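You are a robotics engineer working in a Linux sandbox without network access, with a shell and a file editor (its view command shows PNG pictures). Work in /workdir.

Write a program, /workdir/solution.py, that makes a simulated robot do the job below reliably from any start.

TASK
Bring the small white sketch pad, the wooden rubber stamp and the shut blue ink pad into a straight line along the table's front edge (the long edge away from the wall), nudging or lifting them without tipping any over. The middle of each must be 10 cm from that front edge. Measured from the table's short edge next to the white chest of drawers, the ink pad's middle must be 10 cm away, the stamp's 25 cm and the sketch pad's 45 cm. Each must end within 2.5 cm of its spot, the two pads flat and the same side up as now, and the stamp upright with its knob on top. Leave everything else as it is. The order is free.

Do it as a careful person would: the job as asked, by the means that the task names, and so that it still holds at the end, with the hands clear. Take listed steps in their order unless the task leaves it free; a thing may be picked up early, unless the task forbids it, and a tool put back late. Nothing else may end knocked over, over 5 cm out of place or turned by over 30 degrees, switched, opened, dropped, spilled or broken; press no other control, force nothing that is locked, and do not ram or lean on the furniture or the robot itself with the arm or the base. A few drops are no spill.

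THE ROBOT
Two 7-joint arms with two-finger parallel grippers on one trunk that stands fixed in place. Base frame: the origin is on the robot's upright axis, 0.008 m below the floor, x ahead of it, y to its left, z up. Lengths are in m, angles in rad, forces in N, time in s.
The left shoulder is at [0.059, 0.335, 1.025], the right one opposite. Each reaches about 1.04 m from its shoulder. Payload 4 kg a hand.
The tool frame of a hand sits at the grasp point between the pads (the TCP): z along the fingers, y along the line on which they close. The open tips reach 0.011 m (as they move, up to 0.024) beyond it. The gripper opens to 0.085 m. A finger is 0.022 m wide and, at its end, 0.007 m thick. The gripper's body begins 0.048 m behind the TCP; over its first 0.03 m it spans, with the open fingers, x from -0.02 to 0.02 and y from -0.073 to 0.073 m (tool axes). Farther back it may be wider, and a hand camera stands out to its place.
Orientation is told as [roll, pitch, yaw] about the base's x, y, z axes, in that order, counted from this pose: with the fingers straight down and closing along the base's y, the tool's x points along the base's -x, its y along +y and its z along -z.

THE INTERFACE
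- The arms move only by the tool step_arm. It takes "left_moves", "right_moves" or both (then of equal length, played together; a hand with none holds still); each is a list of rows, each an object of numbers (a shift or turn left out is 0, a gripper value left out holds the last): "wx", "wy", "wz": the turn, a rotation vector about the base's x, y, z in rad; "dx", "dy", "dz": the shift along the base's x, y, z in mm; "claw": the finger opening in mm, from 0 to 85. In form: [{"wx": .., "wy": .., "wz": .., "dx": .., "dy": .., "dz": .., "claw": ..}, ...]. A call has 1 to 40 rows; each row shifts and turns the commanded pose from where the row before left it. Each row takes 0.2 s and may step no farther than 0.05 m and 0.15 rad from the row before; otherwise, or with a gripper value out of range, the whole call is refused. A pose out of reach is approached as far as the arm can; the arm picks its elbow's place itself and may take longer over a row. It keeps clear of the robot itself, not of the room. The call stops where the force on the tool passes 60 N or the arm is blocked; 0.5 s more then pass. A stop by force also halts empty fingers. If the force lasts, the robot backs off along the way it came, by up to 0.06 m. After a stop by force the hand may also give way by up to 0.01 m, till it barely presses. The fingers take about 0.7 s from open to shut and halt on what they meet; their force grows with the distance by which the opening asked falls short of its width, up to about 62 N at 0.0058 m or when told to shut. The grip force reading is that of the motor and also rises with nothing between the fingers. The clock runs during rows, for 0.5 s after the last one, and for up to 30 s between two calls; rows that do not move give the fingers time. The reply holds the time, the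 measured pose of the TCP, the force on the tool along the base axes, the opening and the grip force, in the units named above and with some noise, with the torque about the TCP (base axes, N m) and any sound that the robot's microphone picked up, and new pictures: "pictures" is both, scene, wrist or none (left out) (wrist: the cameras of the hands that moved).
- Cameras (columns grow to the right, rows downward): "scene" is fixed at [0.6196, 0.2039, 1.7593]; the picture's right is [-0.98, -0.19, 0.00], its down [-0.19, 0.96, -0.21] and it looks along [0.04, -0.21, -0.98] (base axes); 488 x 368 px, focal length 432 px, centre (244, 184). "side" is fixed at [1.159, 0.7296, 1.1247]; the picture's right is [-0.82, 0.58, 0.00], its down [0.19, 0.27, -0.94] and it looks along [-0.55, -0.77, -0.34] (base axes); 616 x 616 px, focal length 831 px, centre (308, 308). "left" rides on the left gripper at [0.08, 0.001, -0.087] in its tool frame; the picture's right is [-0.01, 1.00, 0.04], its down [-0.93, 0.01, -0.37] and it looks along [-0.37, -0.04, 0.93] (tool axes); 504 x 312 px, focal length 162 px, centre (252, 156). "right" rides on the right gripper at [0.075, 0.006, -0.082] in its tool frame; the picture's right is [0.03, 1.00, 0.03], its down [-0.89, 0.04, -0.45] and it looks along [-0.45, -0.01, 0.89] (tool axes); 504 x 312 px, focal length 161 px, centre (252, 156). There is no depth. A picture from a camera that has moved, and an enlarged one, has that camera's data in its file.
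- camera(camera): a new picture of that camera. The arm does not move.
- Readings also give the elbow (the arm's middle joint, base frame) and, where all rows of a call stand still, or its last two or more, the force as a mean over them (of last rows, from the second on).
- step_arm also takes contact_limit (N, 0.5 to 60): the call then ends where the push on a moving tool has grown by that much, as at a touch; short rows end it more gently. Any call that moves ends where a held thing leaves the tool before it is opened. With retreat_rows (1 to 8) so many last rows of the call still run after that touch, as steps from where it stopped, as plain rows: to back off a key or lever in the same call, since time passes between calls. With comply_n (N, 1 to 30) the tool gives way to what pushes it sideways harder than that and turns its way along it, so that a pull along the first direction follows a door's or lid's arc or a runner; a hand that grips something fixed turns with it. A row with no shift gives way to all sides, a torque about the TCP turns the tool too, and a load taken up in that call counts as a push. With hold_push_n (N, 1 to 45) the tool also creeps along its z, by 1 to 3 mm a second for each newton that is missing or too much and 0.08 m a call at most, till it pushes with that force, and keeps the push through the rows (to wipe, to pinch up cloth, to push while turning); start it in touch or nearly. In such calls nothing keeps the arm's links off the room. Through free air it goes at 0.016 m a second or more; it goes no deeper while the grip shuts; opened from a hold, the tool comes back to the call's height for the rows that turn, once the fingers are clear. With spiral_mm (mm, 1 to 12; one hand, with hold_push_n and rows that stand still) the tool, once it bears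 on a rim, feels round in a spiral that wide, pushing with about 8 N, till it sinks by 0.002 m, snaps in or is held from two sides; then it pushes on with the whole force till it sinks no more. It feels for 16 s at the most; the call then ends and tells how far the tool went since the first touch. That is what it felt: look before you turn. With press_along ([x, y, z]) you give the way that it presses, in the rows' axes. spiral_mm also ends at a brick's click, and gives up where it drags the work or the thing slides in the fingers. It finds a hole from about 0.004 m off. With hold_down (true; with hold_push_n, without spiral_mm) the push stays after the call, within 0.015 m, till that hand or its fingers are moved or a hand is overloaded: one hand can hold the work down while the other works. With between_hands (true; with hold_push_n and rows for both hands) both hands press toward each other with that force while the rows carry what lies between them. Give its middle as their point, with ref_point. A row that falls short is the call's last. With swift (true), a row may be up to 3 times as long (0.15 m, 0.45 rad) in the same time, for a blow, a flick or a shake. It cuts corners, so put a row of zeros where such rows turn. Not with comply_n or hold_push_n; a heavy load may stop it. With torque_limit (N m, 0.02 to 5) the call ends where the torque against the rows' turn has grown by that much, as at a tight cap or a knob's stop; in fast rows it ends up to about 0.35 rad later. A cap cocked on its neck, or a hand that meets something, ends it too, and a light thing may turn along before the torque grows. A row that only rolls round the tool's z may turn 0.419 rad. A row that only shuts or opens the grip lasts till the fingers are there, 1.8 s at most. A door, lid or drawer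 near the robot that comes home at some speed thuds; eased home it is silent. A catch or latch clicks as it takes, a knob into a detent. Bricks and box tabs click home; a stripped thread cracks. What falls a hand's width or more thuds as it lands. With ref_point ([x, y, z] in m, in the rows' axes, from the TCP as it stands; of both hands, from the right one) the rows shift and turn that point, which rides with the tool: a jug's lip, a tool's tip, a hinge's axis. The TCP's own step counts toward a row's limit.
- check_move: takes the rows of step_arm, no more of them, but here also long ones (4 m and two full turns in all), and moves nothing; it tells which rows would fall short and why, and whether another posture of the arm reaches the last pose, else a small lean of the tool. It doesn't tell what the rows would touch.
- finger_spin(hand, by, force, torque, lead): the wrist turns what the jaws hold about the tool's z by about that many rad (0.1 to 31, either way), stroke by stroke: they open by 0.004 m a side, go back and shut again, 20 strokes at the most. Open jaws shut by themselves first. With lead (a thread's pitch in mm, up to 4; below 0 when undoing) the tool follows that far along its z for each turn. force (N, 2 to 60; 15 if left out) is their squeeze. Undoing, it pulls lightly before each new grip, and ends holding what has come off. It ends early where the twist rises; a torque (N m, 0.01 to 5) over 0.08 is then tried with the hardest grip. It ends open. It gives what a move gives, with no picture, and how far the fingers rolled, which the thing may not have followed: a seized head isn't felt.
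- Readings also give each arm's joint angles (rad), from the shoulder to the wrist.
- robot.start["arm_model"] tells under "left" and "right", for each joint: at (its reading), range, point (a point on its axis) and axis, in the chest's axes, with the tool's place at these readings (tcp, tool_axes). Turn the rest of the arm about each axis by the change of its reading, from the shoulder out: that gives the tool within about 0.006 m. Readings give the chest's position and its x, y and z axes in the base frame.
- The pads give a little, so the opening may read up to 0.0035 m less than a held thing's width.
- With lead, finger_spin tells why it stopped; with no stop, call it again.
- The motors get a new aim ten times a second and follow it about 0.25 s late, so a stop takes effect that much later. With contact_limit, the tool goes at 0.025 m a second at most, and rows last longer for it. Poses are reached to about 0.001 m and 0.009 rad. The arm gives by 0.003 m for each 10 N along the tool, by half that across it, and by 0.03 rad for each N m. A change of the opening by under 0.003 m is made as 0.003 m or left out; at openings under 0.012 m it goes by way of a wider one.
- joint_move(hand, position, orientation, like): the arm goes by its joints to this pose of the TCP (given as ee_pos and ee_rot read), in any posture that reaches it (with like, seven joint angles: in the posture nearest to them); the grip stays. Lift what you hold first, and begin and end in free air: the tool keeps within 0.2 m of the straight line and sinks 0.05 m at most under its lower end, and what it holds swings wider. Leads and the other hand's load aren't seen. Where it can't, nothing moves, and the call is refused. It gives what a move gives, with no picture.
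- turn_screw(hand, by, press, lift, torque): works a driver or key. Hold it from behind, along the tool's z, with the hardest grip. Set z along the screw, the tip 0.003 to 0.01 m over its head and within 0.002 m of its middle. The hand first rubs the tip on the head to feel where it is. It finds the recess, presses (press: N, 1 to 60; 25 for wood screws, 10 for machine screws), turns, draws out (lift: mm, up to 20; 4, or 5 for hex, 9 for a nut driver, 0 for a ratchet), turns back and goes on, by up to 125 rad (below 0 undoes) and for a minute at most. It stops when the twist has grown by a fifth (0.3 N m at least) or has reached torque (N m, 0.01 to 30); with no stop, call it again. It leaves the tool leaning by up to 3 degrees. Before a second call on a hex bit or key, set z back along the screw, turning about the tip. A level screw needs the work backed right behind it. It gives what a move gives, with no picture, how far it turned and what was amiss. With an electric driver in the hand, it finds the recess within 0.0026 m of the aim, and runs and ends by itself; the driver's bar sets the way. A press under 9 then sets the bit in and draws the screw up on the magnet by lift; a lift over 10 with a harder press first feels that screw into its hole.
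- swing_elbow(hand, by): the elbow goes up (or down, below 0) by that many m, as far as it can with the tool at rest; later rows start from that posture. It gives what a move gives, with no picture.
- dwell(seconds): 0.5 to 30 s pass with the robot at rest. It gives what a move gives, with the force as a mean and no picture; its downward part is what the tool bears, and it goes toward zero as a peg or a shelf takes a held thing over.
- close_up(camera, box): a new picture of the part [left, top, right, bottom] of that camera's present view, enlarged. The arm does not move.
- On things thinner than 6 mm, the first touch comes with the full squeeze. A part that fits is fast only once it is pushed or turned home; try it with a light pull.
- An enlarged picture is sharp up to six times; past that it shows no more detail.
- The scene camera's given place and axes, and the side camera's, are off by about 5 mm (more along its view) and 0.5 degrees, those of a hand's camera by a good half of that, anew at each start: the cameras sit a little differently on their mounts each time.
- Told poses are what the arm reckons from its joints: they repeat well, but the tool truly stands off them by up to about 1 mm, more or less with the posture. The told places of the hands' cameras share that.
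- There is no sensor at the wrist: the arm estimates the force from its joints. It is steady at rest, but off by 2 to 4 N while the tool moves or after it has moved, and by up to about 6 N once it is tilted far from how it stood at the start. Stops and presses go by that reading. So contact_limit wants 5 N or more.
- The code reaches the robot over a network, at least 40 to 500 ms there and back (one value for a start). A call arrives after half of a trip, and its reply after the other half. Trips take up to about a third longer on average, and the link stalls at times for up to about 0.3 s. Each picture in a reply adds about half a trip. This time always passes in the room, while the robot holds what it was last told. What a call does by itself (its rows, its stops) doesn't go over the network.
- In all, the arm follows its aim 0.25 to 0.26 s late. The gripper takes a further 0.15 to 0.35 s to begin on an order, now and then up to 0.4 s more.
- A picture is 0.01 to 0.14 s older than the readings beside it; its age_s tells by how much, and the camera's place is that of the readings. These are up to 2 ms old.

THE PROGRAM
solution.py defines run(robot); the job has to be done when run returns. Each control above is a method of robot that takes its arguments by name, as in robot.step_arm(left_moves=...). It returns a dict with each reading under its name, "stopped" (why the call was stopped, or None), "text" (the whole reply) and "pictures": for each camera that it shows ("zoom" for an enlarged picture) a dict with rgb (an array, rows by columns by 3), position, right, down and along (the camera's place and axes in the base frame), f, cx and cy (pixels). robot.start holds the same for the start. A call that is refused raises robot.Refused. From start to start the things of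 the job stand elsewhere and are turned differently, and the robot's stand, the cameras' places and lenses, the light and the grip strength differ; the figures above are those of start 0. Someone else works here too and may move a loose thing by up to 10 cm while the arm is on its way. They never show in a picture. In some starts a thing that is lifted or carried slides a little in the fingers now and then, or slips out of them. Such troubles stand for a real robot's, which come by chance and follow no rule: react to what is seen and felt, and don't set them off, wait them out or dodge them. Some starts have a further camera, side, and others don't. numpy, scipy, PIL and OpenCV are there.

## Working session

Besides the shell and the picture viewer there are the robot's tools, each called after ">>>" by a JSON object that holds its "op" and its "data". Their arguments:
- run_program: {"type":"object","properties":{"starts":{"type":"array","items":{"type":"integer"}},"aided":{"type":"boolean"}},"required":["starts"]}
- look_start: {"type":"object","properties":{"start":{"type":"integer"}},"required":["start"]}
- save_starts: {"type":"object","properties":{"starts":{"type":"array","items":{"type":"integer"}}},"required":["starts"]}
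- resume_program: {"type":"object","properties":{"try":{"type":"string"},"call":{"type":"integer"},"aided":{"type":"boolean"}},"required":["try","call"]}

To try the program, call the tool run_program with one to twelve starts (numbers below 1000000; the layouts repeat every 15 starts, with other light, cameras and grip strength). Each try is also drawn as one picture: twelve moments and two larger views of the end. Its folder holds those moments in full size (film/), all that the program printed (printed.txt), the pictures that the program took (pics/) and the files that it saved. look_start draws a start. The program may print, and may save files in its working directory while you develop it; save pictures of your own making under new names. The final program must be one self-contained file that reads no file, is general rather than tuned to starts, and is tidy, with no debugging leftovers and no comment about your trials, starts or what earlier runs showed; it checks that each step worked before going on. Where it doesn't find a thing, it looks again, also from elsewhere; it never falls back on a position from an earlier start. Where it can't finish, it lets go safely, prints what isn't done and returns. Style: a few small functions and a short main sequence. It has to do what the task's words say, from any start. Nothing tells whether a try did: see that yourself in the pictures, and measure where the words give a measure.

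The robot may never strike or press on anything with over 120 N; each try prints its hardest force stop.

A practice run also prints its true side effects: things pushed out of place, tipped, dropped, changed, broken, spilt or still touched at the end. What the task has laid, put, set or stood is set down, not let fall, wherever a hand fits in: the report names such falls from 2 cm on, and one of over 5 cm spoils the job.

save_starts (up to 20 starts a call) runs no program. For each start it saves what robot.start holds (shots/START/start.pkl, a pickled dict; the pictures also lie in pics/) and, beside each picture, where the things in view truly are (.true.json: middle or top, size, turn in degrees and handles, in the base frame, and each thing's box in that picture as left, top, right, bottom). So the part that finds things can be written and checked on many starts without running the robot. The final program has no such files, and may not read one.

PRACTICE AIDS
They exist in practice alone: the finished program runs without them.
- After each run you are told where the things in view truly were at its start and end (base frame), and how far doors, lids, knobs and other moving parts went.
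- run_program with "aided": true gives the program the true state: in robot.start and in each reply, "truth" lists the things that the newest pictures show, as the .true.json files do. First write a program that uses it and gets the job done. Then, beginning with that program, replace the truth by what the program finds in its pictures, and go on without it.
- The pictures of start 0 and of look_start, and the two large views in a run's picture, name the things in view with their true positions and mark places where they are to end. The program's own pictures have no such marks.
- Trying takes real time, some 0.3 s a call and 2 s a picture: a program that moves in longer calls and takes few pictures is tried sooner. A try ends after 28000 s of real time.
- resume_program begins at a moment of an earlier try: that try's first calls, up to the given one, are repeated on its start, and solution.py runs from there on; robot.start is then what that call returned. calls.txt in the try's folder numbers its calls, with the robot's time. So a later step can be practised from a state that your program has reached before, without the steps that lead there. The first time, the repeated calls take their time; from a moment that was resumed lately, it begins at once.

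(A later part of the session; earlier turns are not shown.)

```bash
cd /workdir && cat dev/main.py
```

```text
"""Line up the ink pad, the rubber stamp and the sketch pad along the table's front edge.

The robot faces the table's corner: the front edge runs off to its left, the short edge by the
chest of drawers to its right. The hand cameras measure edges and things from above. The pads are
slid under the shut fingertips, or nudged on their rim; the stamp is lifted and carried.
"""
from collections import Counter, namedtuple

import cv2
import numpy as np
from numpy.linalg import norm
from scipy.ndimage import map_coordinates
from scipy.optimize import least_squares
from scipy.spatial.transform import Rotation

# spot: distances from the short edge and the front edge; size, top: rough measures of the block;
# warmth: range of its colour; knob: height and radius; sure: least score of a good match.
Kind = namedtuple("Kind", "name spot size top warmth knob sure")
SKETCH_PAD = Kind("sketch pad", (0.45, 0.10), (0.149, 0.106), 0.009, (-0.30, 0.18), None, 0.42)
INK_PAD = Kind("ink pad", (0.10, 0.10), (0.113, 0.074), 0.016, (-1.00, -0.10), None, 0.35)
STAMP = Kind("rubber stamp", (0.25, 0.10), (0.062, 0.032), 0.017, (0.08, 0.75), (0.062, 0.0155), 0.16)
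KINDS = (SKETCH_PAD, INK_PAD, STAMP)

# How far a match may stray from its guess in place, yaw (degrees) and size (share), and how much
# a side that does not show is forgiven (0 to 1).
Leeway = namedtuple("Leeway", "radius turn spread mercy")
SEARCH, TRACK = Leeway(0.22, 88, 0.15, 0.1), Leeway(0.04, 16, 0.0, 1.0)

Thing = namedtuple("Thing", "score at yaw size")
Table = namedtuple("Table", "corner axes z")
Pose = namedtuple("Pose", "tcp axes in_reach")

UP = np.array([0.0, 0.0, 1.0])
TCP = np.zeros(3)
TIP_EDGE = np.array([-0.011, 0.0, 0.024])  # lowest edge of the shut, leaning fingers (tool frame)
TIP_MIDDLE = np.array([0.0, 0.0, 0.013])
RUN_UP = 0.025  # from the fingers' middle to a pad's rim before a nudge
TAPER = 0.75  # the fingers meet a rim this many times its height ahead of their middle
CLEAR = 0.10  # fingertips this high pass over everything
LOOKOUTS = ((0.45, 0.15), (0.22, 0.22), (0.07, 0.07), (0.10, 0.28), (0.33, 0.08), (0.38, 0.28), (0.58, 0.18))


class Stuck(Exception):
    """The job cannot go on."""


def level(angle):
    return np.array([np.cos(angle), np.sin(angle)])


def table_point(table, spot):
    return table.corner + np.array(spot) @ table.axes


def from_edges(table, points):
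    """Distance to the nearer of the two edges, below 0 off the table."""
    return ((points - table.corner) @ table.axes.T).min(-1)


def warmth(rgb):
    return (rgb[..., 0] - rgb[..., 2]) / (rgb[..., 0] + rgb[..., 2] + 10)


# ---------------------------------------------------------------- finding the table

def ray_runs(view, cols, rows):
    """Level run of each pixel's ray for each metre that it sinks."""
    rays = (view["along"] * view["f"] + np.outer(cols + 0.5 - view["cx"], view["right"])
            + np.outer(rows + 0.5 - view["cy"], view["down"]))
    return rays[:, :2] / np.maximum(-rays[:, 2:], 0.1)


def wood_borders(view):
    """Pixels where wood meets something paler, as rows of camera place, ray run and way into the wood."""
    rgb = cv2.GaussianBlur(np.float32(view["rgb"]), (0, 0), 1.0)
    gx, gy = (cv2.Sobel(-rgb[..., 2], cv2.CV_32F, *order) for order in ((1, 0), (0, 1)))
    rows, cols = np.nonzero(cv2.Canny(np.int16(gx), np.int16(gy), 30, 50, L2gradient=True))
    dc, dr = level(np.arctan2(gy[rows, cols], gx[rows, cols]))
    inner, outer = (map_coordinates(warmth(rgb), [rows + k * dr, cols + k * dc], order=1) for k in (3, -3))
    runs = ray_runs(view, cols, rows)
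    along = ray_runs(view, cols - dr, rows + dc) - runs
    inward = level(np.arctan2(along[:, 0], -along[:, 1])).T
    borders = np.c_[np.tile(view["position"], (len(runs), 1)), runs, inward]
    return borders[(inner > outer + 0.12) & (norm(runs, axis=1) < 1.5)]


def find_table(views, low, high):
    """Fit two square edges, at a height between low and high, to the wood's borders in all views."""
    borders = np.vstack([wood_borders(view) for view in views])
    bins = np.arange(-0.5, 1.0, 0.005)

    def axes(yaw):
        return np.array([level(yaw), level(yaw - np.pi / 2)])

    def offsets(yaw, z, facing):
        points = borders[:, :2] + borders[:, 3:5] * (borders[:, 2:3] - z)
        return [points[borders[:, 5:] @ inward > 0.95] @ axis for inward, axis in zip(axes(facing), axes(yaw))]

    def vote(yaw, z):
        a, b = (np.convolve(np.histogram(o, bins)[0], [1, 2, 2, 1], "same") for o in offsets(yaw, z, yaw))
        return a.max() * b.max(), yaw, z, bins[a.argmax()], bins[b.argmax()]

    def misfits(fit):
        return [o - edge for o, edge in zip(offsets(*fit[:2], guess[0]), fit[2:])]

    _, *guess = max(vote(yaw, z) for yaw in np.radians(np.arange(5, 86, 1.5)) for z in np.arange(low, high, 0.009))
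    fit = least_squares(lambda x: np.concatenate(misfits(x)), guess, loss="arctan", f_scale=0.008,
                        bounds=([-9, low, -9, -9], [9, high, 9, 9])).x
    if min(np.sum(abs(misfit) < 0.008) for misfit in misfits(fit)) < 60:
        return None
    return Table(fit[2:] @ axes(fit[0]), axes(fit[0]), fit[1])


# ---------------------------------------------------------------- finding the things

def with_votes(view, kind):
    """Add a fourth layer to the picture: 1 where it has the kind's colour, -1 where not, 0 where it is dark."""
    rgb = np.float32(view["rgb"])
    soft = cv2.blur(rgb, (3, 3))
    lit = soft.max(2) > 0.4 * np.median(soft[..., 0])
    green = soft[..., 1] / (soft[..., 0] + 1)
    not_table = green > np.percentile(green[lit], 20) + 0.09
    coloured = not_table & (warmth(soft) > kind.warmth[0]) & (warmth(soft) < kind.warmth[1])
    return dict(view, rgb=np.dstack([rgb, np.float32(lit * (2 * coloured - 1))]))


def top_view(view, centre, yaw, z, steps):
    """The picture redrawn on a square grid in the level plane at height z; NaN where it shows nothing."""
    lens = np.array([[view["f"], 0, view["cx"] - 0.5], [0, view["f"], view["cy"] - 0.5], [0, 0, 1]])
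    a, b, cell = np.r_[level(yaw), 0], np.r_[level(yaw + np.pi / 2), 0], steps[1] - steps[0]
    plane = np.c_[a * cell, b * cell, np.r_[centre, z] + steps[0] * (a + b) - view["position"]]
    warp = lens @ np.array([view["right"], view["down"], view["along"]]) @ plane
    return cv2.warpPerspective(np.float32(view["rgb"]), warp, (len(steps), len(steps)),
                               flags=cv2.INTER_LINEAR | cv2.WARP_INVERSE_MAP, borderValue=(np.nan,) * 4)


def sharp_edges(image, cell):
    """Sharp edges as two layers: their strength (0 to 1) times cosine and sine of twice their angle."""
    rgb = cv2.GaussianBlur(image[..., :3], (0, 0), 0.001 / cell)
    gx, gy = (cv2.Sobel(rgb, cv2.CV_32F, *order, scale=1 / (8000 * cell)) for order in ((1, 0), (0, 1)))
    xx, yy, xy = (cv2.patchNaNs(cv2.transform(p, np.ones((1, 3)))) for p in (gx * gx, gy * gy, gx * gy))
    energy = xx + yy + 1e-6
    near, around = ((2 * round(radius / cell) + 1,) * 2 for radius in (0.004, 0.008))
    strength = np.maximum(energy - cv2.blur(energy, around), 0) / (cv2.dilate(energy, np.ones(near)) + 6)
    return (xx - yy) / energy * strength, 2 * xy / energy * strength


def evidence(strength, mercy):
    return np.log(np.maximum(strength, 0) + 0.15 * mercy)


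def side_evidence(edges, halves, length, mercy):
    """For each half width, the evidence for two sides that far to the left and right of each cell."""
    side = evidence(cv2.blur(edges, (1, length)), mercy)
    return np.array([np.roll(side, half, 1) + np.roll(side, -half, 1) for half in halves]) / 2


def ring_strength(image, cell, radius):
    count = int(radius / cell) + 3
    y, x = np.mgrid[-count:count + 1, -count:count + 1] * cell
    ring = np.exp(-((np.hypot(x, y) - radius) / 0.0012) ** 2)
    kernels = level(2 * np.arctan2(y, x)) * ring / ring.sum()
    return sum(cv2.filter2D(edges, -1, kernel) for edges, kernel in zip(sharp_edges(image, cell), kernels))


def colour_fit(image, cell, inner, halves, mercy):
    """0 to 1: a block round each cell has the right colour, and that colour stops at both of its ends."""
    image = np.nan_to_num(image)
    votes = image[..., 3]
    share = cv2.blur(np.maximum(votes, 0), inner) / np.maximum(cv2.blur(abs(votes), inner), 0.4)
    bands = cv2.blur(image[..., :3], (2 * round(0.004 / cell) + 1, inner[1]))
    changes = []
    for way in (1, -1):
        inside = np.roll(bands, way * (halves[0] - round(0.006 / cell)), 1)
        outside = np.roll(bands, way * (halves[-1] + round(0.007 / cell)), 1)
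        changes.append(abs(inside - outside).sum(2) / (inside.sum(2) + 10))
    return np.minimum(share / 0.7, 1) * np.clip(np.minimum(*changes) / 0.15, mercy, 1)


def match(view, table, kind, guess, leeway, cell):
    """The best outline at the guess's yaw, on a grid with cells of that size."""
    radius, _, spread, mercy = leeway
    count = int((radius + 0.6 * guess.size[0] + 0.012) / cell)
    steps = np.arange(-count, count + 1) * cell
    image = top_view(view, guess.at, guess.yaw, table.z + kind.top, steps)
    edges = sharp_edges(image, cell)[0]
    inner = [2 * int(0.42 * s / cell) + 1 for s in guess.size]
    halves = [np.arange(round(h * (1 - spread)), round(h * (1 + spread)) + 1) for h in guess.size / 2 / cell]
    sides = (side_evidence(edges, halves[0], inner[1], mercy),
             side_evidence(-edges.T, halves[1], inner[0], mercy).swapaxes(1, 2))
    parts = [side.max(0) for side in sides]
    if kind.knob:
        knob_level = top_view(view, guess.at, guess.yaw, table.z + kind.knob[0], steps)
        parts.append(evidence(ring_strength(knob_level, cell, kind.knob[1]), mercy))
    shifts = np.dstack(np.meshgrid(steps, steps)) @ np.array([level(guess.yaw), level(guess.yaw + np.pi / 2)])
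    allowed = (norm(shifts, axis=2) <= radius) & (from_edges(table, guess.at + shifts) > 0)
    scores = np.exp(np.mean(parts, 0)) * colour_fit(image, cell, inner, halves[0], mercy) * allowed
    row, col = np.unravel_index(scores.argmax(), scores.shape)
    size = np.array([2 * cell * half[side[:, row, col].argmax()] for half, side in zip(halves, sides)])
    return Thing(scores[row, col], guess.at + shifts[row, col], guess.yaw, size)


def best(things):
    return max(things, key=lambda thing: thing.score)


def locate(view, table, kind, guess, leeway):
    """Match a thing's outline, first coarsely and then finely."""
    view, fine = with_votes(view, kind), leeway._replace(radius=0.005)
    rough = best(match(view, table, kind, guess._replace(yaw=guess.yaw + by), leeway, 0.002)
                 for by in np.radians(np.arange(-leeway.turn, leeway.turn + 1, 4)))
    return best(match(view, table, kind, guess._replace(at=rough.at, yaw=rough.yaw + by), fine, 0.0008)
                for by in np.radians(np.arange(-3, 4)))


def search(view, table, kind):
    """The best match of any yaw and plausible size on the part of the table below the camera."""
    return locate(view, table, kind, Thing(0, view["position"][:2], 0, np.array(kind.size)), SEARCH)


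def track(view, table, kind, thing):
    """Find a measured thing again close by, partly hidden as it may be; None if it is gone."""
    seen = locate(view, table, kind, thing, TRACK)
    return seen if seen.score > 0.25 else None


def is_bare(view, table, point):
    """Whether the fingers would meet only table, or air, at this point."""
    steps = np.arange(-0.03, 0.03, 0.001)
    shifts = np.dstack(np.meshgrid(steps, steps))
    below = (norm(shifts, axis=2) < 0.015) & (from_edges(table, point + shifts) > 0.01)
    return np.all(np.hypot(*sharp_edges(top_view(view, point, 0, table.z, steps) / 3, 0.001))[below] < 0.3)


# ---------------------------------------------------------------- free ways

def outline(thing, at, margin=0.006):
    corners = np.array([[1, 1], [-1, 1], [-1, -1], [1, -1]]) * (thing.size / 2 + margin)
    return at + corners @ np.array([level(thing.yaw), level(thing.yaw + np.pi / 2)])


def overlap(thing, places, others):
    """Square millimetres of the others that the thing sweeps over between these places."""
    swept = cv2.convexHull(np.float32(1000 * np.vstack([outline(thing, at) for at in places])))
    return sum(cv2.intersectConvexConvex(swept, np.float32(1000 * outline(o, o.at)))[0] for o in others)


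def is_free(thing, start, end, others):
    return overlap(thing, [start, end], others) < overlap(thing, [start], others) + 20


def nudge_start(thing, way):
    """Where the fingers go down to nudge a pad this way, or None if they would glance off its rim."""
    way = way / norm(way)
    square = abs(np.array([level(thing.yaw), level(thing.yaw + np.pi / 2)]) @ way)
    if square.max() < np.cos(np.radians(15)):
        return None
    return thing.at - way * (thing.size[square.argmax()] / 2 + RUN_UP) / square.max()


# ---------------------------------------------------------------- the arms

class Arm:
    """One arm, worked with the fingers leaning away from the shoulder and the camera on top."""

    def __init__(self, robot, side):
        self.robot, self.side, self.reply = robot, side, robot.start
        model = robot.start["arm_model"][side]
        shoulder, elbow, wrist = np.array(model["point"])[[1, 3, 5]]
        self.shoulder = shoulder + robot.start["chest position"]
        self.span = norm(elbow - shoulder) + norm(wrist - elbow) - 0.015
        self.wrist = np.array([0, 0, -norm(model["tcp"] - wrist)])
        self.camera = self.axes.T @ (self.view["position"] - self.point())
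        self.half_turn = -np.sign(model["at"][6] * model["axis"][6][2]) * np.pi * UP
        self.rest = self.shoulder + [0.38, 0, 0.03]

    @property
    def axes(self):
        return Rotation.from_euler("xyz", self.reply[self.side + "_ee_rot"]).as_matrix() @ np.diag([-1, 1, -1])

    @property
    def view(self):
        return self.reply["pictures"][self.side]

    @property
    def opening(self):
        return self.reply[self.side + "_gripper_width"]

    def point(self, part=TCP):
        return self.reply[self.side + "_ee_pos"] + self.axes @ part

    def step(self, shift=(0, 0, 0), turn=(0, 0, 0), speed=0.2, claw=None, look=False, **options):
        """One straight move; True if nothing stopped it."""
        count = int(np.clip(np.ceil(max(norm(shift) / (0.2 * speed), norm(turn) / 0.14)), 1, 38))
        row = dict(zip(("dx", "dy", "dz", "wx", "wy", "wz"), (np.r_[1000 * np.array(shift), turn] / count).tolist()))
        if claw is not None:
            row["claw"] = claw
        options[self.side + "_moves"] = [row] * count + [{"dx": 0}] * (2 if look else 0)
        self.reply = self.robot.step_arm(pictures="wrist" if look else "none", **options)
        return not self.reply["stopped"]

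    def bearing(self, point):
        return np.arctan2(point[1] - self.shoulder[1], point[0] - self.shoulder[0])

    def pose(self, point, part, way=(0, 0), least_lean=0.3, most_lean=1.2, swing=0.0):
        """The pose that brings a part of the hand to a point, leaning just enough to go on that way from there."""
< truncated lines 308-309 >
...  farther = max(norm(away[:2] + way) - norm(away[:2]), 0)
        for lean in np.linspace(least_lean, most_lean, 46):
            axes = Rotation.from_euler("xyz", [np.pi, -lean, bearing + swing]).as_matrix()
            wrist = away + axes @ (self.wrist - part)
            short = norm(wrist[:2]) - np.sqrt(self.span ** 2 - wrist[2] ** 2)
            if short + farther < 0:
                break
        return Pose(point - axes @ part - max(short, 0) * np.r_[level(bearing), 0], axes, short < 0.008)

    def go(self, pose, claw=85):
        """Move through free air and take a picture; True if the hand got there."""
        turn = Rotation.from_matrix(pose.axes @ self.axes.T).as_rotvec()
        return self.step(pose.tcp - self.point(), turn, claw=claw, look=True) and norm(pose.tcp - self.point()) < 0.006

    def lower(self, z, part=TIP_EDGE):
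        """Go straight down till the part is at height z, slowly at the end; False if it touches something first."""
        for above, speed, limit in ((0.02, 0.025, 8), (0, 0.01, 5)):
            drop = self.point(part)[2] - z - above
            if drop > 0 and not self.step(-drop * UP, speed=speed, contact_limit=limit):
                return False
        return True

    def grip(self, width):
        """Hold a thing of about this width gently; the opening then, or None if nothing like it is there."""
        self.step(claw=1000 * width + 8)
        self.step(claw=1000 * width - 10)
        if abs(self.opening - width) > 0.007:
            return None
        self.step(claw=1000 * self.opening - 3)
        return self.opening

    def rise(self, tips):
        if self.point(TIP_EDGE)[2] < tips - 0.005:
            self.step((tips - self.point(TIP_EDGE)[2]) * UP, speed=0.1)

    def park(self):
        if norm(self.point() - self.rest) > 0.03:
            self.go(self.pose(self.rest, TCP))


# ---------------------------------------------------------------- the job

class Job:
    def __init__(self, robot):
        self.robot = robot
        self.arms = [Arm(robot, side) for side in ("left", "right")]
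        self.table = None
        self.things, self.views = {}, {}
        self.stubborn = set()  # things that a move has left where they were
        self.taken = []  # points where the fingers could not get down
        self.moves = Counter()

    def goal(self, kind):
        return table_point(self.table, kind.spot)

    def misplaced(self):
        """The things off their spots; the more often one has been moved, the less fussy the measure."""
        return [kind for kind in KINDS if kind not in self.things
                or norm(self.things[kind].at - self.goal(kind)) > min(0.006 + 0.0007 * self.moves[kind], 0.015)]

    def others(self, kind):
        """The other things as obstacles; the tall stamp counts as a square, to leave room for the hand."""
        return {k: t._replace(size=t.size[[0, 0]]) if k.knob else t for k, t in self.things.items() if k != kind}

    def is_taken(self, point):
        return any(norm(point - taken) < 0.015 for taken in self.taken)

    def nearest_arm(self, *points):
        return min(self.arms, key=lambda arm: max(norm(point - arm.shoulder[:2]) for point in points))

    def arm_for(self, kind):
        """The nearer arm for a pad; for the stamp, the one that points more along its block."""
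        thing = self.things[kind]
        if kind.knob:
            return max(self.arms, key=lambda arm: abs(np.cos(thing.yaw - arm.bearing(thing.at))))
        return self.nearest_arm(thing.at, self.goal(kind))

    def make_room(self, arm):
        self.arms[1 - self.arms.index(arm)].park()

    def look(self, arm, point, height):
        """A picture from above the point, or from as near as the camera gets while it still sees below itself."""
        self.make_room(arm)
        arm.go(arm.pose(np.r_[point, self.table.z + height], arm.camera, most_lean=0.5))
        return arm.view

    def hover(self, arm, pose, claw):
        """Stand straight above a pose, with the fingertips clear of everything."""
        self.make_room(arm)
        return arm.go(pose._replace(tcp=np.r_[pose.tcp[:2], self.table.z + CLEAR - pose.axes[2] @ TIP_EDGE]), claw)

    def survey(self):
        """Find the table's corner, edges and height, and roughly where the things are."""
        views = [self.robot.start["pictures"][name] for name in ("scene", "left", "right")]
        for arm in self.arms:
            if not arm.step(arm.rest - arm.point(), arm.half_turn, look=True):
                raise Stuck(f"the {arm.side} hand could not turn its camera outward")
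        self.table = find_table(views, 0.62, 0.90) or find_table(
            [arm.view for arm in self.arms] + [self.robot.camera(camera="scene")["pictures"]["scene"]], 0.62, 0.90)
        views, table = [], None
        for spot in LOOKOUTS if self.table else ():
            point = table_point(self.table, spot)
            views.append(self.look(self.nearest_arm(point), point, 0.33))
            if len(views) >= 3 and (table := find_table(views, self.table.z - 0.05, self.table.z + 0.05)):
                break
        if not table:
            raise Stuck("the table's edges were not found")
        self.table = table
        self.things = {kind: best(search(view, table, kind) for view in views) for kind in KINDS}
        z = self.feel_table()
        self.table = find_table(views, z, z + 1e-4) or table._replace(z=z)

    def feel_table(self):
        """The table's height, by a light touch well away from the things."""
        points = [table_point(self.table, (along, 0.05)) for along in np.arange(0.06, 0.45, 0.06)]
        for point in sorted(points, key=lambda p: -min(norm(p - thing.at) for thing in self.things.values())):
            arm, z = self.nearest_arm(point), self.table.z
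            touched = self.hover(arm, arm.pose(np.r_[point, z], TIP_EDGE), 0) and not arm.lower(z - 0.018)
            felt = arm.point(TIP_EDGE)[2]
            arm.rise(z + CLEAR)
            if touched and felt < z + 0.015:
                return felt
        raise Stuck("the table top was not felt where it was seen")

    def inspect(self, kind):
        """Measure a thing from straight above; if it is not where it was, look for it from elsewhere."""
        for point in [self.things[kind].at] + [table_point(self.table, spot) for spot in LOOKOUTS]:
            for _ in range(3):
                view = self.look(self.arm_for(kind), point, 0.27)
                seen = search(view, self.table, kind)
                below = norm(seen.at - point) < 0.03
                if below and seen.score > kind.sure:
                    self.things[kind], self.views[kind] = seen, view
                    return self.notice(view, self.others(kind))
                if below or seen.score < 0.7 * kind.sure:
                    break
                point = seen.at
        del self.things[kind]
        raise Stuck(f"the {kind.name} was not found the right way up")

    def notice(self, view, kinds):
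        """Take note of those things that the picture plainly shows in a new place."""
        for kind in kinds:
            seen = search(view, self.table, kind)
            if seen.score > 1.3 * kind.sure and norm(seen.at - self.things[kind].at) > 0.02:
                self.things[kind] = seen
                self.views.pop(kind, None)

    def nudge_cost(self, kind, way):
        """What speaks against nudging a pad this way; infinite if it cannot be done."""
        thing = self.things[kind]
        start = nudge_start(thing, way)
        if start is None or norm(way) > 0.07 or self.is_taken(start):
            return np.inf
        crowded = any(norm(point - self.things[STAMP].at) < 0.08 for point in (start, start + way))
        if crowded or not self.arm_for(kind).pose(np.r_[start, self.table.z + 0.016], TIP_MIDDLE).in_reach:
            return np.inf
        return 0 if is_bare(self.views[kind], self.table, start) else 0.05

    def plan(self, kind, move):
        """The free straight shift that helps a thing most toward its spot, or None."""
        thing, goal, others = self.things[kind], self.goal(kind), self.others(kind).values()
        their_spots = [t._replace(at=self.goal(k)) for k, t in self.others(kind).items()]

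        def left_to_do(at):
            hindrances = (not is_free(thing, at, goal, others)) + (overlap(thing, [at], their_spots) > 0)
            return norm(goal - at) + 0.2 * hindrances

        def cost(way):
            end = thing.at + way
            if from_edges(self.table, end) < 0.04 or not is_free(thing, thing.at, end, others):
                return np.inf
            return left_to_do(end) + 0.1 * norm(way) + (self.nudge_cost(kind, way) if move == self.nudge else 0)

        ways = [goal - thing.at] + [length * level(thing.yaw + angle) for angle in np.radians(np.arange(0, 360, 11.25))
                                    for length in (0.008, 0.016, 0.03, 0.045, 0.06, 0.10, 0.15)]
        helpful = [way for way in ways if left_to_do(thing.at + way) < left_to_do(thing.at) - 0.002]
        return min((way for way in helpful if cost(way) < np.inf), key=cost, default=None)

    def still_there(self, arm, kind):
        seen = track(arm.view, self.table, kind, self.things[kind])
        return seen if seen and norm(seen.at - self.things[kind].at) < 0.012 else None

    def slide(self, arm, kind, way):
        """Press lightly on a pad's middle and draw it along, watching that it follows."""
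        thing, top = self.things[kind], self.table.z + kind.top
        if not (self.hover(arm, arm.pose(np.r_[thing.at, top], TIP_EDGE, way), 0) and self.still_there(arm, kind)):
            return
        if arm.lower(top - 0.012) or abs(arm.point(TIP_EDGE)[2] - top) > 0.005:
            return
        if not (arm.step(-0.005 * UP, speed=0.015, look=True) and (seen := self.still_there(arm, kind))):
            return
        first, pressed_at, stroke = seen, arm.point()[:2], 0.22 * thing.size[1]
        for _ in range(int(norm(way) / stroke) + 4):
            rest = first.at + way - seen.at
            if norm(rest) < 0.003:
                return
            moved = arm.step(np.r_[rest * min(1, stroke / norm(rest)), 0], speed=0.04, look=True)
            if not moved or not (seen := track(arm.view, self.table, kind, seen)):
                return
            self.things[kind] = seen
            if norm(arm.point()[:2] - pressed_at - (seen.at - first.at)) > stroke / 2:
                return

    def nudge(self, arm, kind, way):
        """Push a pad on its rim, in line with its middle."""
        thing, z = self.things[kind], self.table.z
        start, ahead = nudge_start(thing, way), way / norm(way)
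        push = way + (RUN_UP - TAPER * kind.top) * ahead
        pose = arm.pose(np.r_[start, z + 0.016], TIP_MIDDLE, push, least_lean=0.15)
        if not (self.hover(arm, pose, 0) and arm.lower(z + 0.002)):
            self.taken.append(start)
            return
        if arm.step(np.r_[push, 0], speed=0.025, contact_limit=12):
            self.things[kind] = thing._replace(at=thing.at + way)
        arm.step(np.r_[-0.008 * ahead, 0], speed=0.04)

    def grasp(self, arm, kind, way):
        """Pose and width to hold the stamp by its block's flat sides, or by its knob where they are walled in."""
        thing, z = self.things[kind], self.table.z
        if self.is_taken(thing.at):
            return arm.pose(np.r_[thing.at, z + kind.knob[0]], TCP, way), 2 * kind.knob[1]
        quarters, swing = divmod(thing.yaw - arm.bearing(thing.at) + np.pi / 4, np.pi / 2)
        pose = arm.pose(np.r_[thing.at, z + 0.002], TIP_EDGE, way, least_lean=0.9, swing=swing - np.pi / 4)
        return pose, kind.size[0 if quarters % 2 else 1]

    def carry(self, arm, kind, way):
        """Lift the stamp just off the table, carry it slowly and set it down."""
        def in_place():
            return kind in self.stubborn or self.still_there(arm, kind)

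        thing, (pose, width) = self.things[kind], self.grasp(arm, kind, way)
        if not (self.hover(arm, pose, min(1000 * width + 32, 85)) and in_place()):
            return
        if not arm.lower(pose.tcp[2], TCP):
            self.taken.append(thing.at)
            return
        if not (arm.step(look=True) and in_place() and (held := arm.grip(width))):
            return
        for shift in (0.01 * UP, np.r_[way, 0]):
            if not arm.step(shift, speed=0.03) or arm.opening < held - 0.0015:
                break
        if arm.opening > held - 0.0015:
            arm.lower(pose.tcp[2] - 0.001, TCP)
        self.things[kind] = thing._replace(at=thing.at + (arm.point() - pose.tcp)[:2])

    def let_go(self, arm):
        """Ease the fingers off what they may hold, and lift the hand clear."""
        if 0.01 < arm.opening < 0.075:
            arm.step(claw=1000 * arm.opening + 6)
            arm.step(claw=min(1000 * arm.opening + 26, 85))
        arm.rise(self.table.z + CLEAR)

    def attempt(self, move, kind, way):
        """Make a move, lift the hand and see from above what came of it."""
        arm, before = self.arm_for(kind), self.things[kind].at
        self.views.clear()
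        move(arm, kind, way)
        self.let_go(arm)
        self.inspect(kind)
        self.moves[kind] += 1
        if norm(self.things[kind].at - before) < min(norm(way) / 2, 0.025):
            self.stubborn.add(kind)

    def advance(self):
        """Make one move with a misplaced thing, those with a free straight way first."""
        def blocked(kind):
            return overlap(self.things[kind], [self.things[kind].at, self.goal(kind)], self.others(kind).values()) > 0

        for kind in sorted(self.misplaced(), key=blocked):
            if kind not in self.views:
                return self.inspect(kind)
            move = self.carry if kind.knob else self.nudge if kind in self.stubborn else self.slide
            if (way := self.plan(kind, move)) is not None:
                return self.attempt(move, kind, way)
        if not self.stubborn:
            raise Stuck("no free way is left")
        self.stubborn.clear()

    def is_done(self):
        """Whether every thing has been seen on its spot since the last move."""
        for kind in reversed(KINDS):
            if not self.misplaced() and kind not in self.views:
                self.inspect(kind)
        return not self.misplaced()

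    def withdraw(self):
        for arm in self.arms:
            if self.table:
                self.let_go(arm)
            arm.park()


def run(robot):
    job = Job(robot)
    try:
        job.survey()
        for _ in range(40):
            if job.is_done():
                break
            job.advance()
    except (Stuck, robot.Refused) as reason:
        print("Stopped:", reason)
    job.withdraw()
    for kind in job.misplaced():
        print(f"Not done: the {kind.name} is not known to be on its spot.")
```

```bash
cd /workdir && cat dev/hook.py dev/build.sh; ls runs | tail -30
```

```text
# ---- development logging
import builtins as _b, pickle as _pk
_OUT=[]
def _log(*a): _OUT.append(' '.join(map(str,a)))
def _f(t): return 'None' if t is None else f"sc {t.score:.2f} at {np.round(t.at,3)} yaw {np.degrees(t.yaw):.0f} size {np.round(t.size*1000)}"
_step=Arm.step
def _s(self,shift=(0,0,0),*a,**k):
    r=_step(self,shift,*a,**k);p=self.reply;h=self.side
    _log(f"   t={p['time']:.1f}",h[0],np.round(np.array(shift)*1000).astype(int),'tip',np.round(self.point(TIP_EDGE),4),f"lean {np.arccos(-self.axes[2,2]):.2f}",'F',p[h+'_force'],'w',self.opening,(p['stopped'] or '')[:90], *[l for l in p['text'].split('\n') if 'sound' in l or 'heard' in l])
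    return r
Arm.step=_s
def _wrap(fn):
    def w(view,table,kind,*a):
        r=fn(view,table,kind,*a);_log('  ',fn.__name__,kind.name,_f(r));return r
    return w
search=_wrap(search);track=_wrap(track)
_MOVES=[]
_nt=Job.notice
def _nt2(self,view,kinds):
    n=len(_OUT);old=dict(self.things);_nt(self,view,kinds)
    for i,k in zip(range(n,len(_OUT)),kinds):
        at=np.array([float(x) for x in _OUT[i].split('[')[1].split(']')[0].split()])
        _OUT[i]=_OUT[i].replace('search','notice')+f' off {1000*norm(at-old[k].at):.0f}'
        if self.things[k] is not old[k]:_MOVES.append('noticed:'+k.name[:3])
Job.notice=_nt2
def _wm(n):
    fn=getattr(Job,n)
    def w(self,arm,kind,way):
        _log(n.upper(),kind.name,np.round(way,3));_MOVES.append(n[:2]+':'+kind.name[:3]);return fn(self,arm,kind,way)
    setattr(Job,n,w)
for _n in('slide','nudge','carry'):_wm(_n)
_init=Job.__init__;_J=[]
def _i(self,robot):
    _init(self,robot);_J.append(self)
    if FORCE_NUDGE%2: self.stubborn|={SKETCH_PAD,INK_PAD}
Job.__init__=_i
_run=run
def run(robot):
    try:_run(robot)
    finally:
        j=_J[-1]
        _log('TABLE',j.table,[np.round(j.goal(k),3) for k in KINDS])
        import itertools;print(' '.join(f'{k}x{len(list(g))}' for k,g in itertools.groupby(_MOVES)))
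        open('out.txt','w').write('\n'.join(_OUT))

if FORCE_NUDGE in (2,3):
    # belief is spoiled once per thing (stands for a thing that was moved); the first carry lets go half way
    _rng=np.random.default_rng();_done=set()
    _ins=Job.inspect
    def _i2(self,kind):
        _ins(self,kind)
        if kind not in _done:
            _done.add(kind);d=_rng.uniform(0.02,0.10)*level(_rng.uniform(0,6.28))
            _log('FAKE',kind.name,np.round(d,3));_MOVES.append(f'fake{1000*norm(d):.0f}')
            self.things[kind]=self.things[kind]._replace(at=self.things[kind].at+d)
    Job.inspect=_i2
    _st2=Arm.step
    def _s2(self,shift=(0,0,0),*a,**k):
        if 'slip' not in _done and k.get('speed')==0.05 and norm(shift[:2])>0.02 and self.opening<0.05:
            _done.add('slip');_MOVES.append('slip');_log('FAKE slip')
            r={'dx':shift[0]*1000/20,'dy':shift[1]*1000/20}
            self.reply=self.robot.step_arm(**{self.side+'_moves':[r]*5+[dict(r,claw=38)]*3+[{'claw':21}]})
            return False
        return _st2(self,shift,*a,**k)
    Arm.step=_s2

if FORCE_NUDGE>=4:
    # set-up: things are first brought to random places up to 10 cm away, then the belief is put back
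    _sv=Job.survey
    def _sv2(self):
        _sv(self);rng=np.random.default_rng();old=dict(self.things);st=set(self.stubborn);self.stubborn=set()
        tg={k:t.at for k,t in old.items()}
        for k in KINDS:
            for _ in range(200):
                p=old[k].at+rng.uniform(0.08,0.1)*level(rng.uniform(0.3,0.8) if k==SKETCH_PAD and old[k].at[0]>0.88 and _<150 else rng.uniform(0,6.28));uv=(p-self.table.corner)@self.table.axes.T
                v0=((old[k].at-self.table.corner)@self.table.axes.T)[1]
                if uv.min()>0.045 and uv[1]<max(v0+0.01,0.28 if k.knob else 0.22) and overlap(old[k],[old[k].at,p],[t._replace(at=tg[j]) for j,t in self.others(k).items()])==0:
                    tg[k]=p;break
        self.goal=lambda k:tg[k]
        for k in KINDS:self.moves[k]=20
        for _ in range(10):
            if not self.misplaced():break
            self.advance()
        del self.goal
        _MOVES.append('|'+str([np.round(100*(t.at-self.table.corner)@self.table.axes.T).astype(int).tolist() for t in self.things.values()])+'|');_log('FAKE set-up done')
        self.things=old;self.views.clear();self.moves.clear();self.stubborn=st;self.taken=[]
    Job.survey=_sv2
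cd /workdir; (cat dev/main.py; echo "FORCE_NUDGE=${1:-0}"; cat dev/hook.py) > solution.py
011_start64
011_start65
011_start66
011_start68
011_start71
011_start72
011_start73
011_start74
012_start75
012_start76
012_start78
012_start81
012_start82
012_start84
012_start85
012_start89
013_start32
013_start35
013_start43
013_start60
013_start64
013_start72
014_start100
014_start104
014_start119
014_start60
014_start90
014_start93
014_start94
014_start97
```

```bash
cd /workdir && sh dev/build.sh 0 && python -c "import ast;ast.parse(open('solution.py').read())" && tail -5 solution.py && grep -n "^FORCE" solution.py
```

```text
            self.advance()
        del self.goal
        _MOVES.append('|'+str([np.round(100*(t.at-self.table.corner)@self.table.axes.T).astype(int).tolist() for t in self.things.values()])+'|');_log('FAKE set-up done')
        self.things=old;self.views.clear();self.moves.clear();self.stubborn=st;self.taken=[]
    Job.survey=_sv2
614:FORCE_NUDGE=0
```

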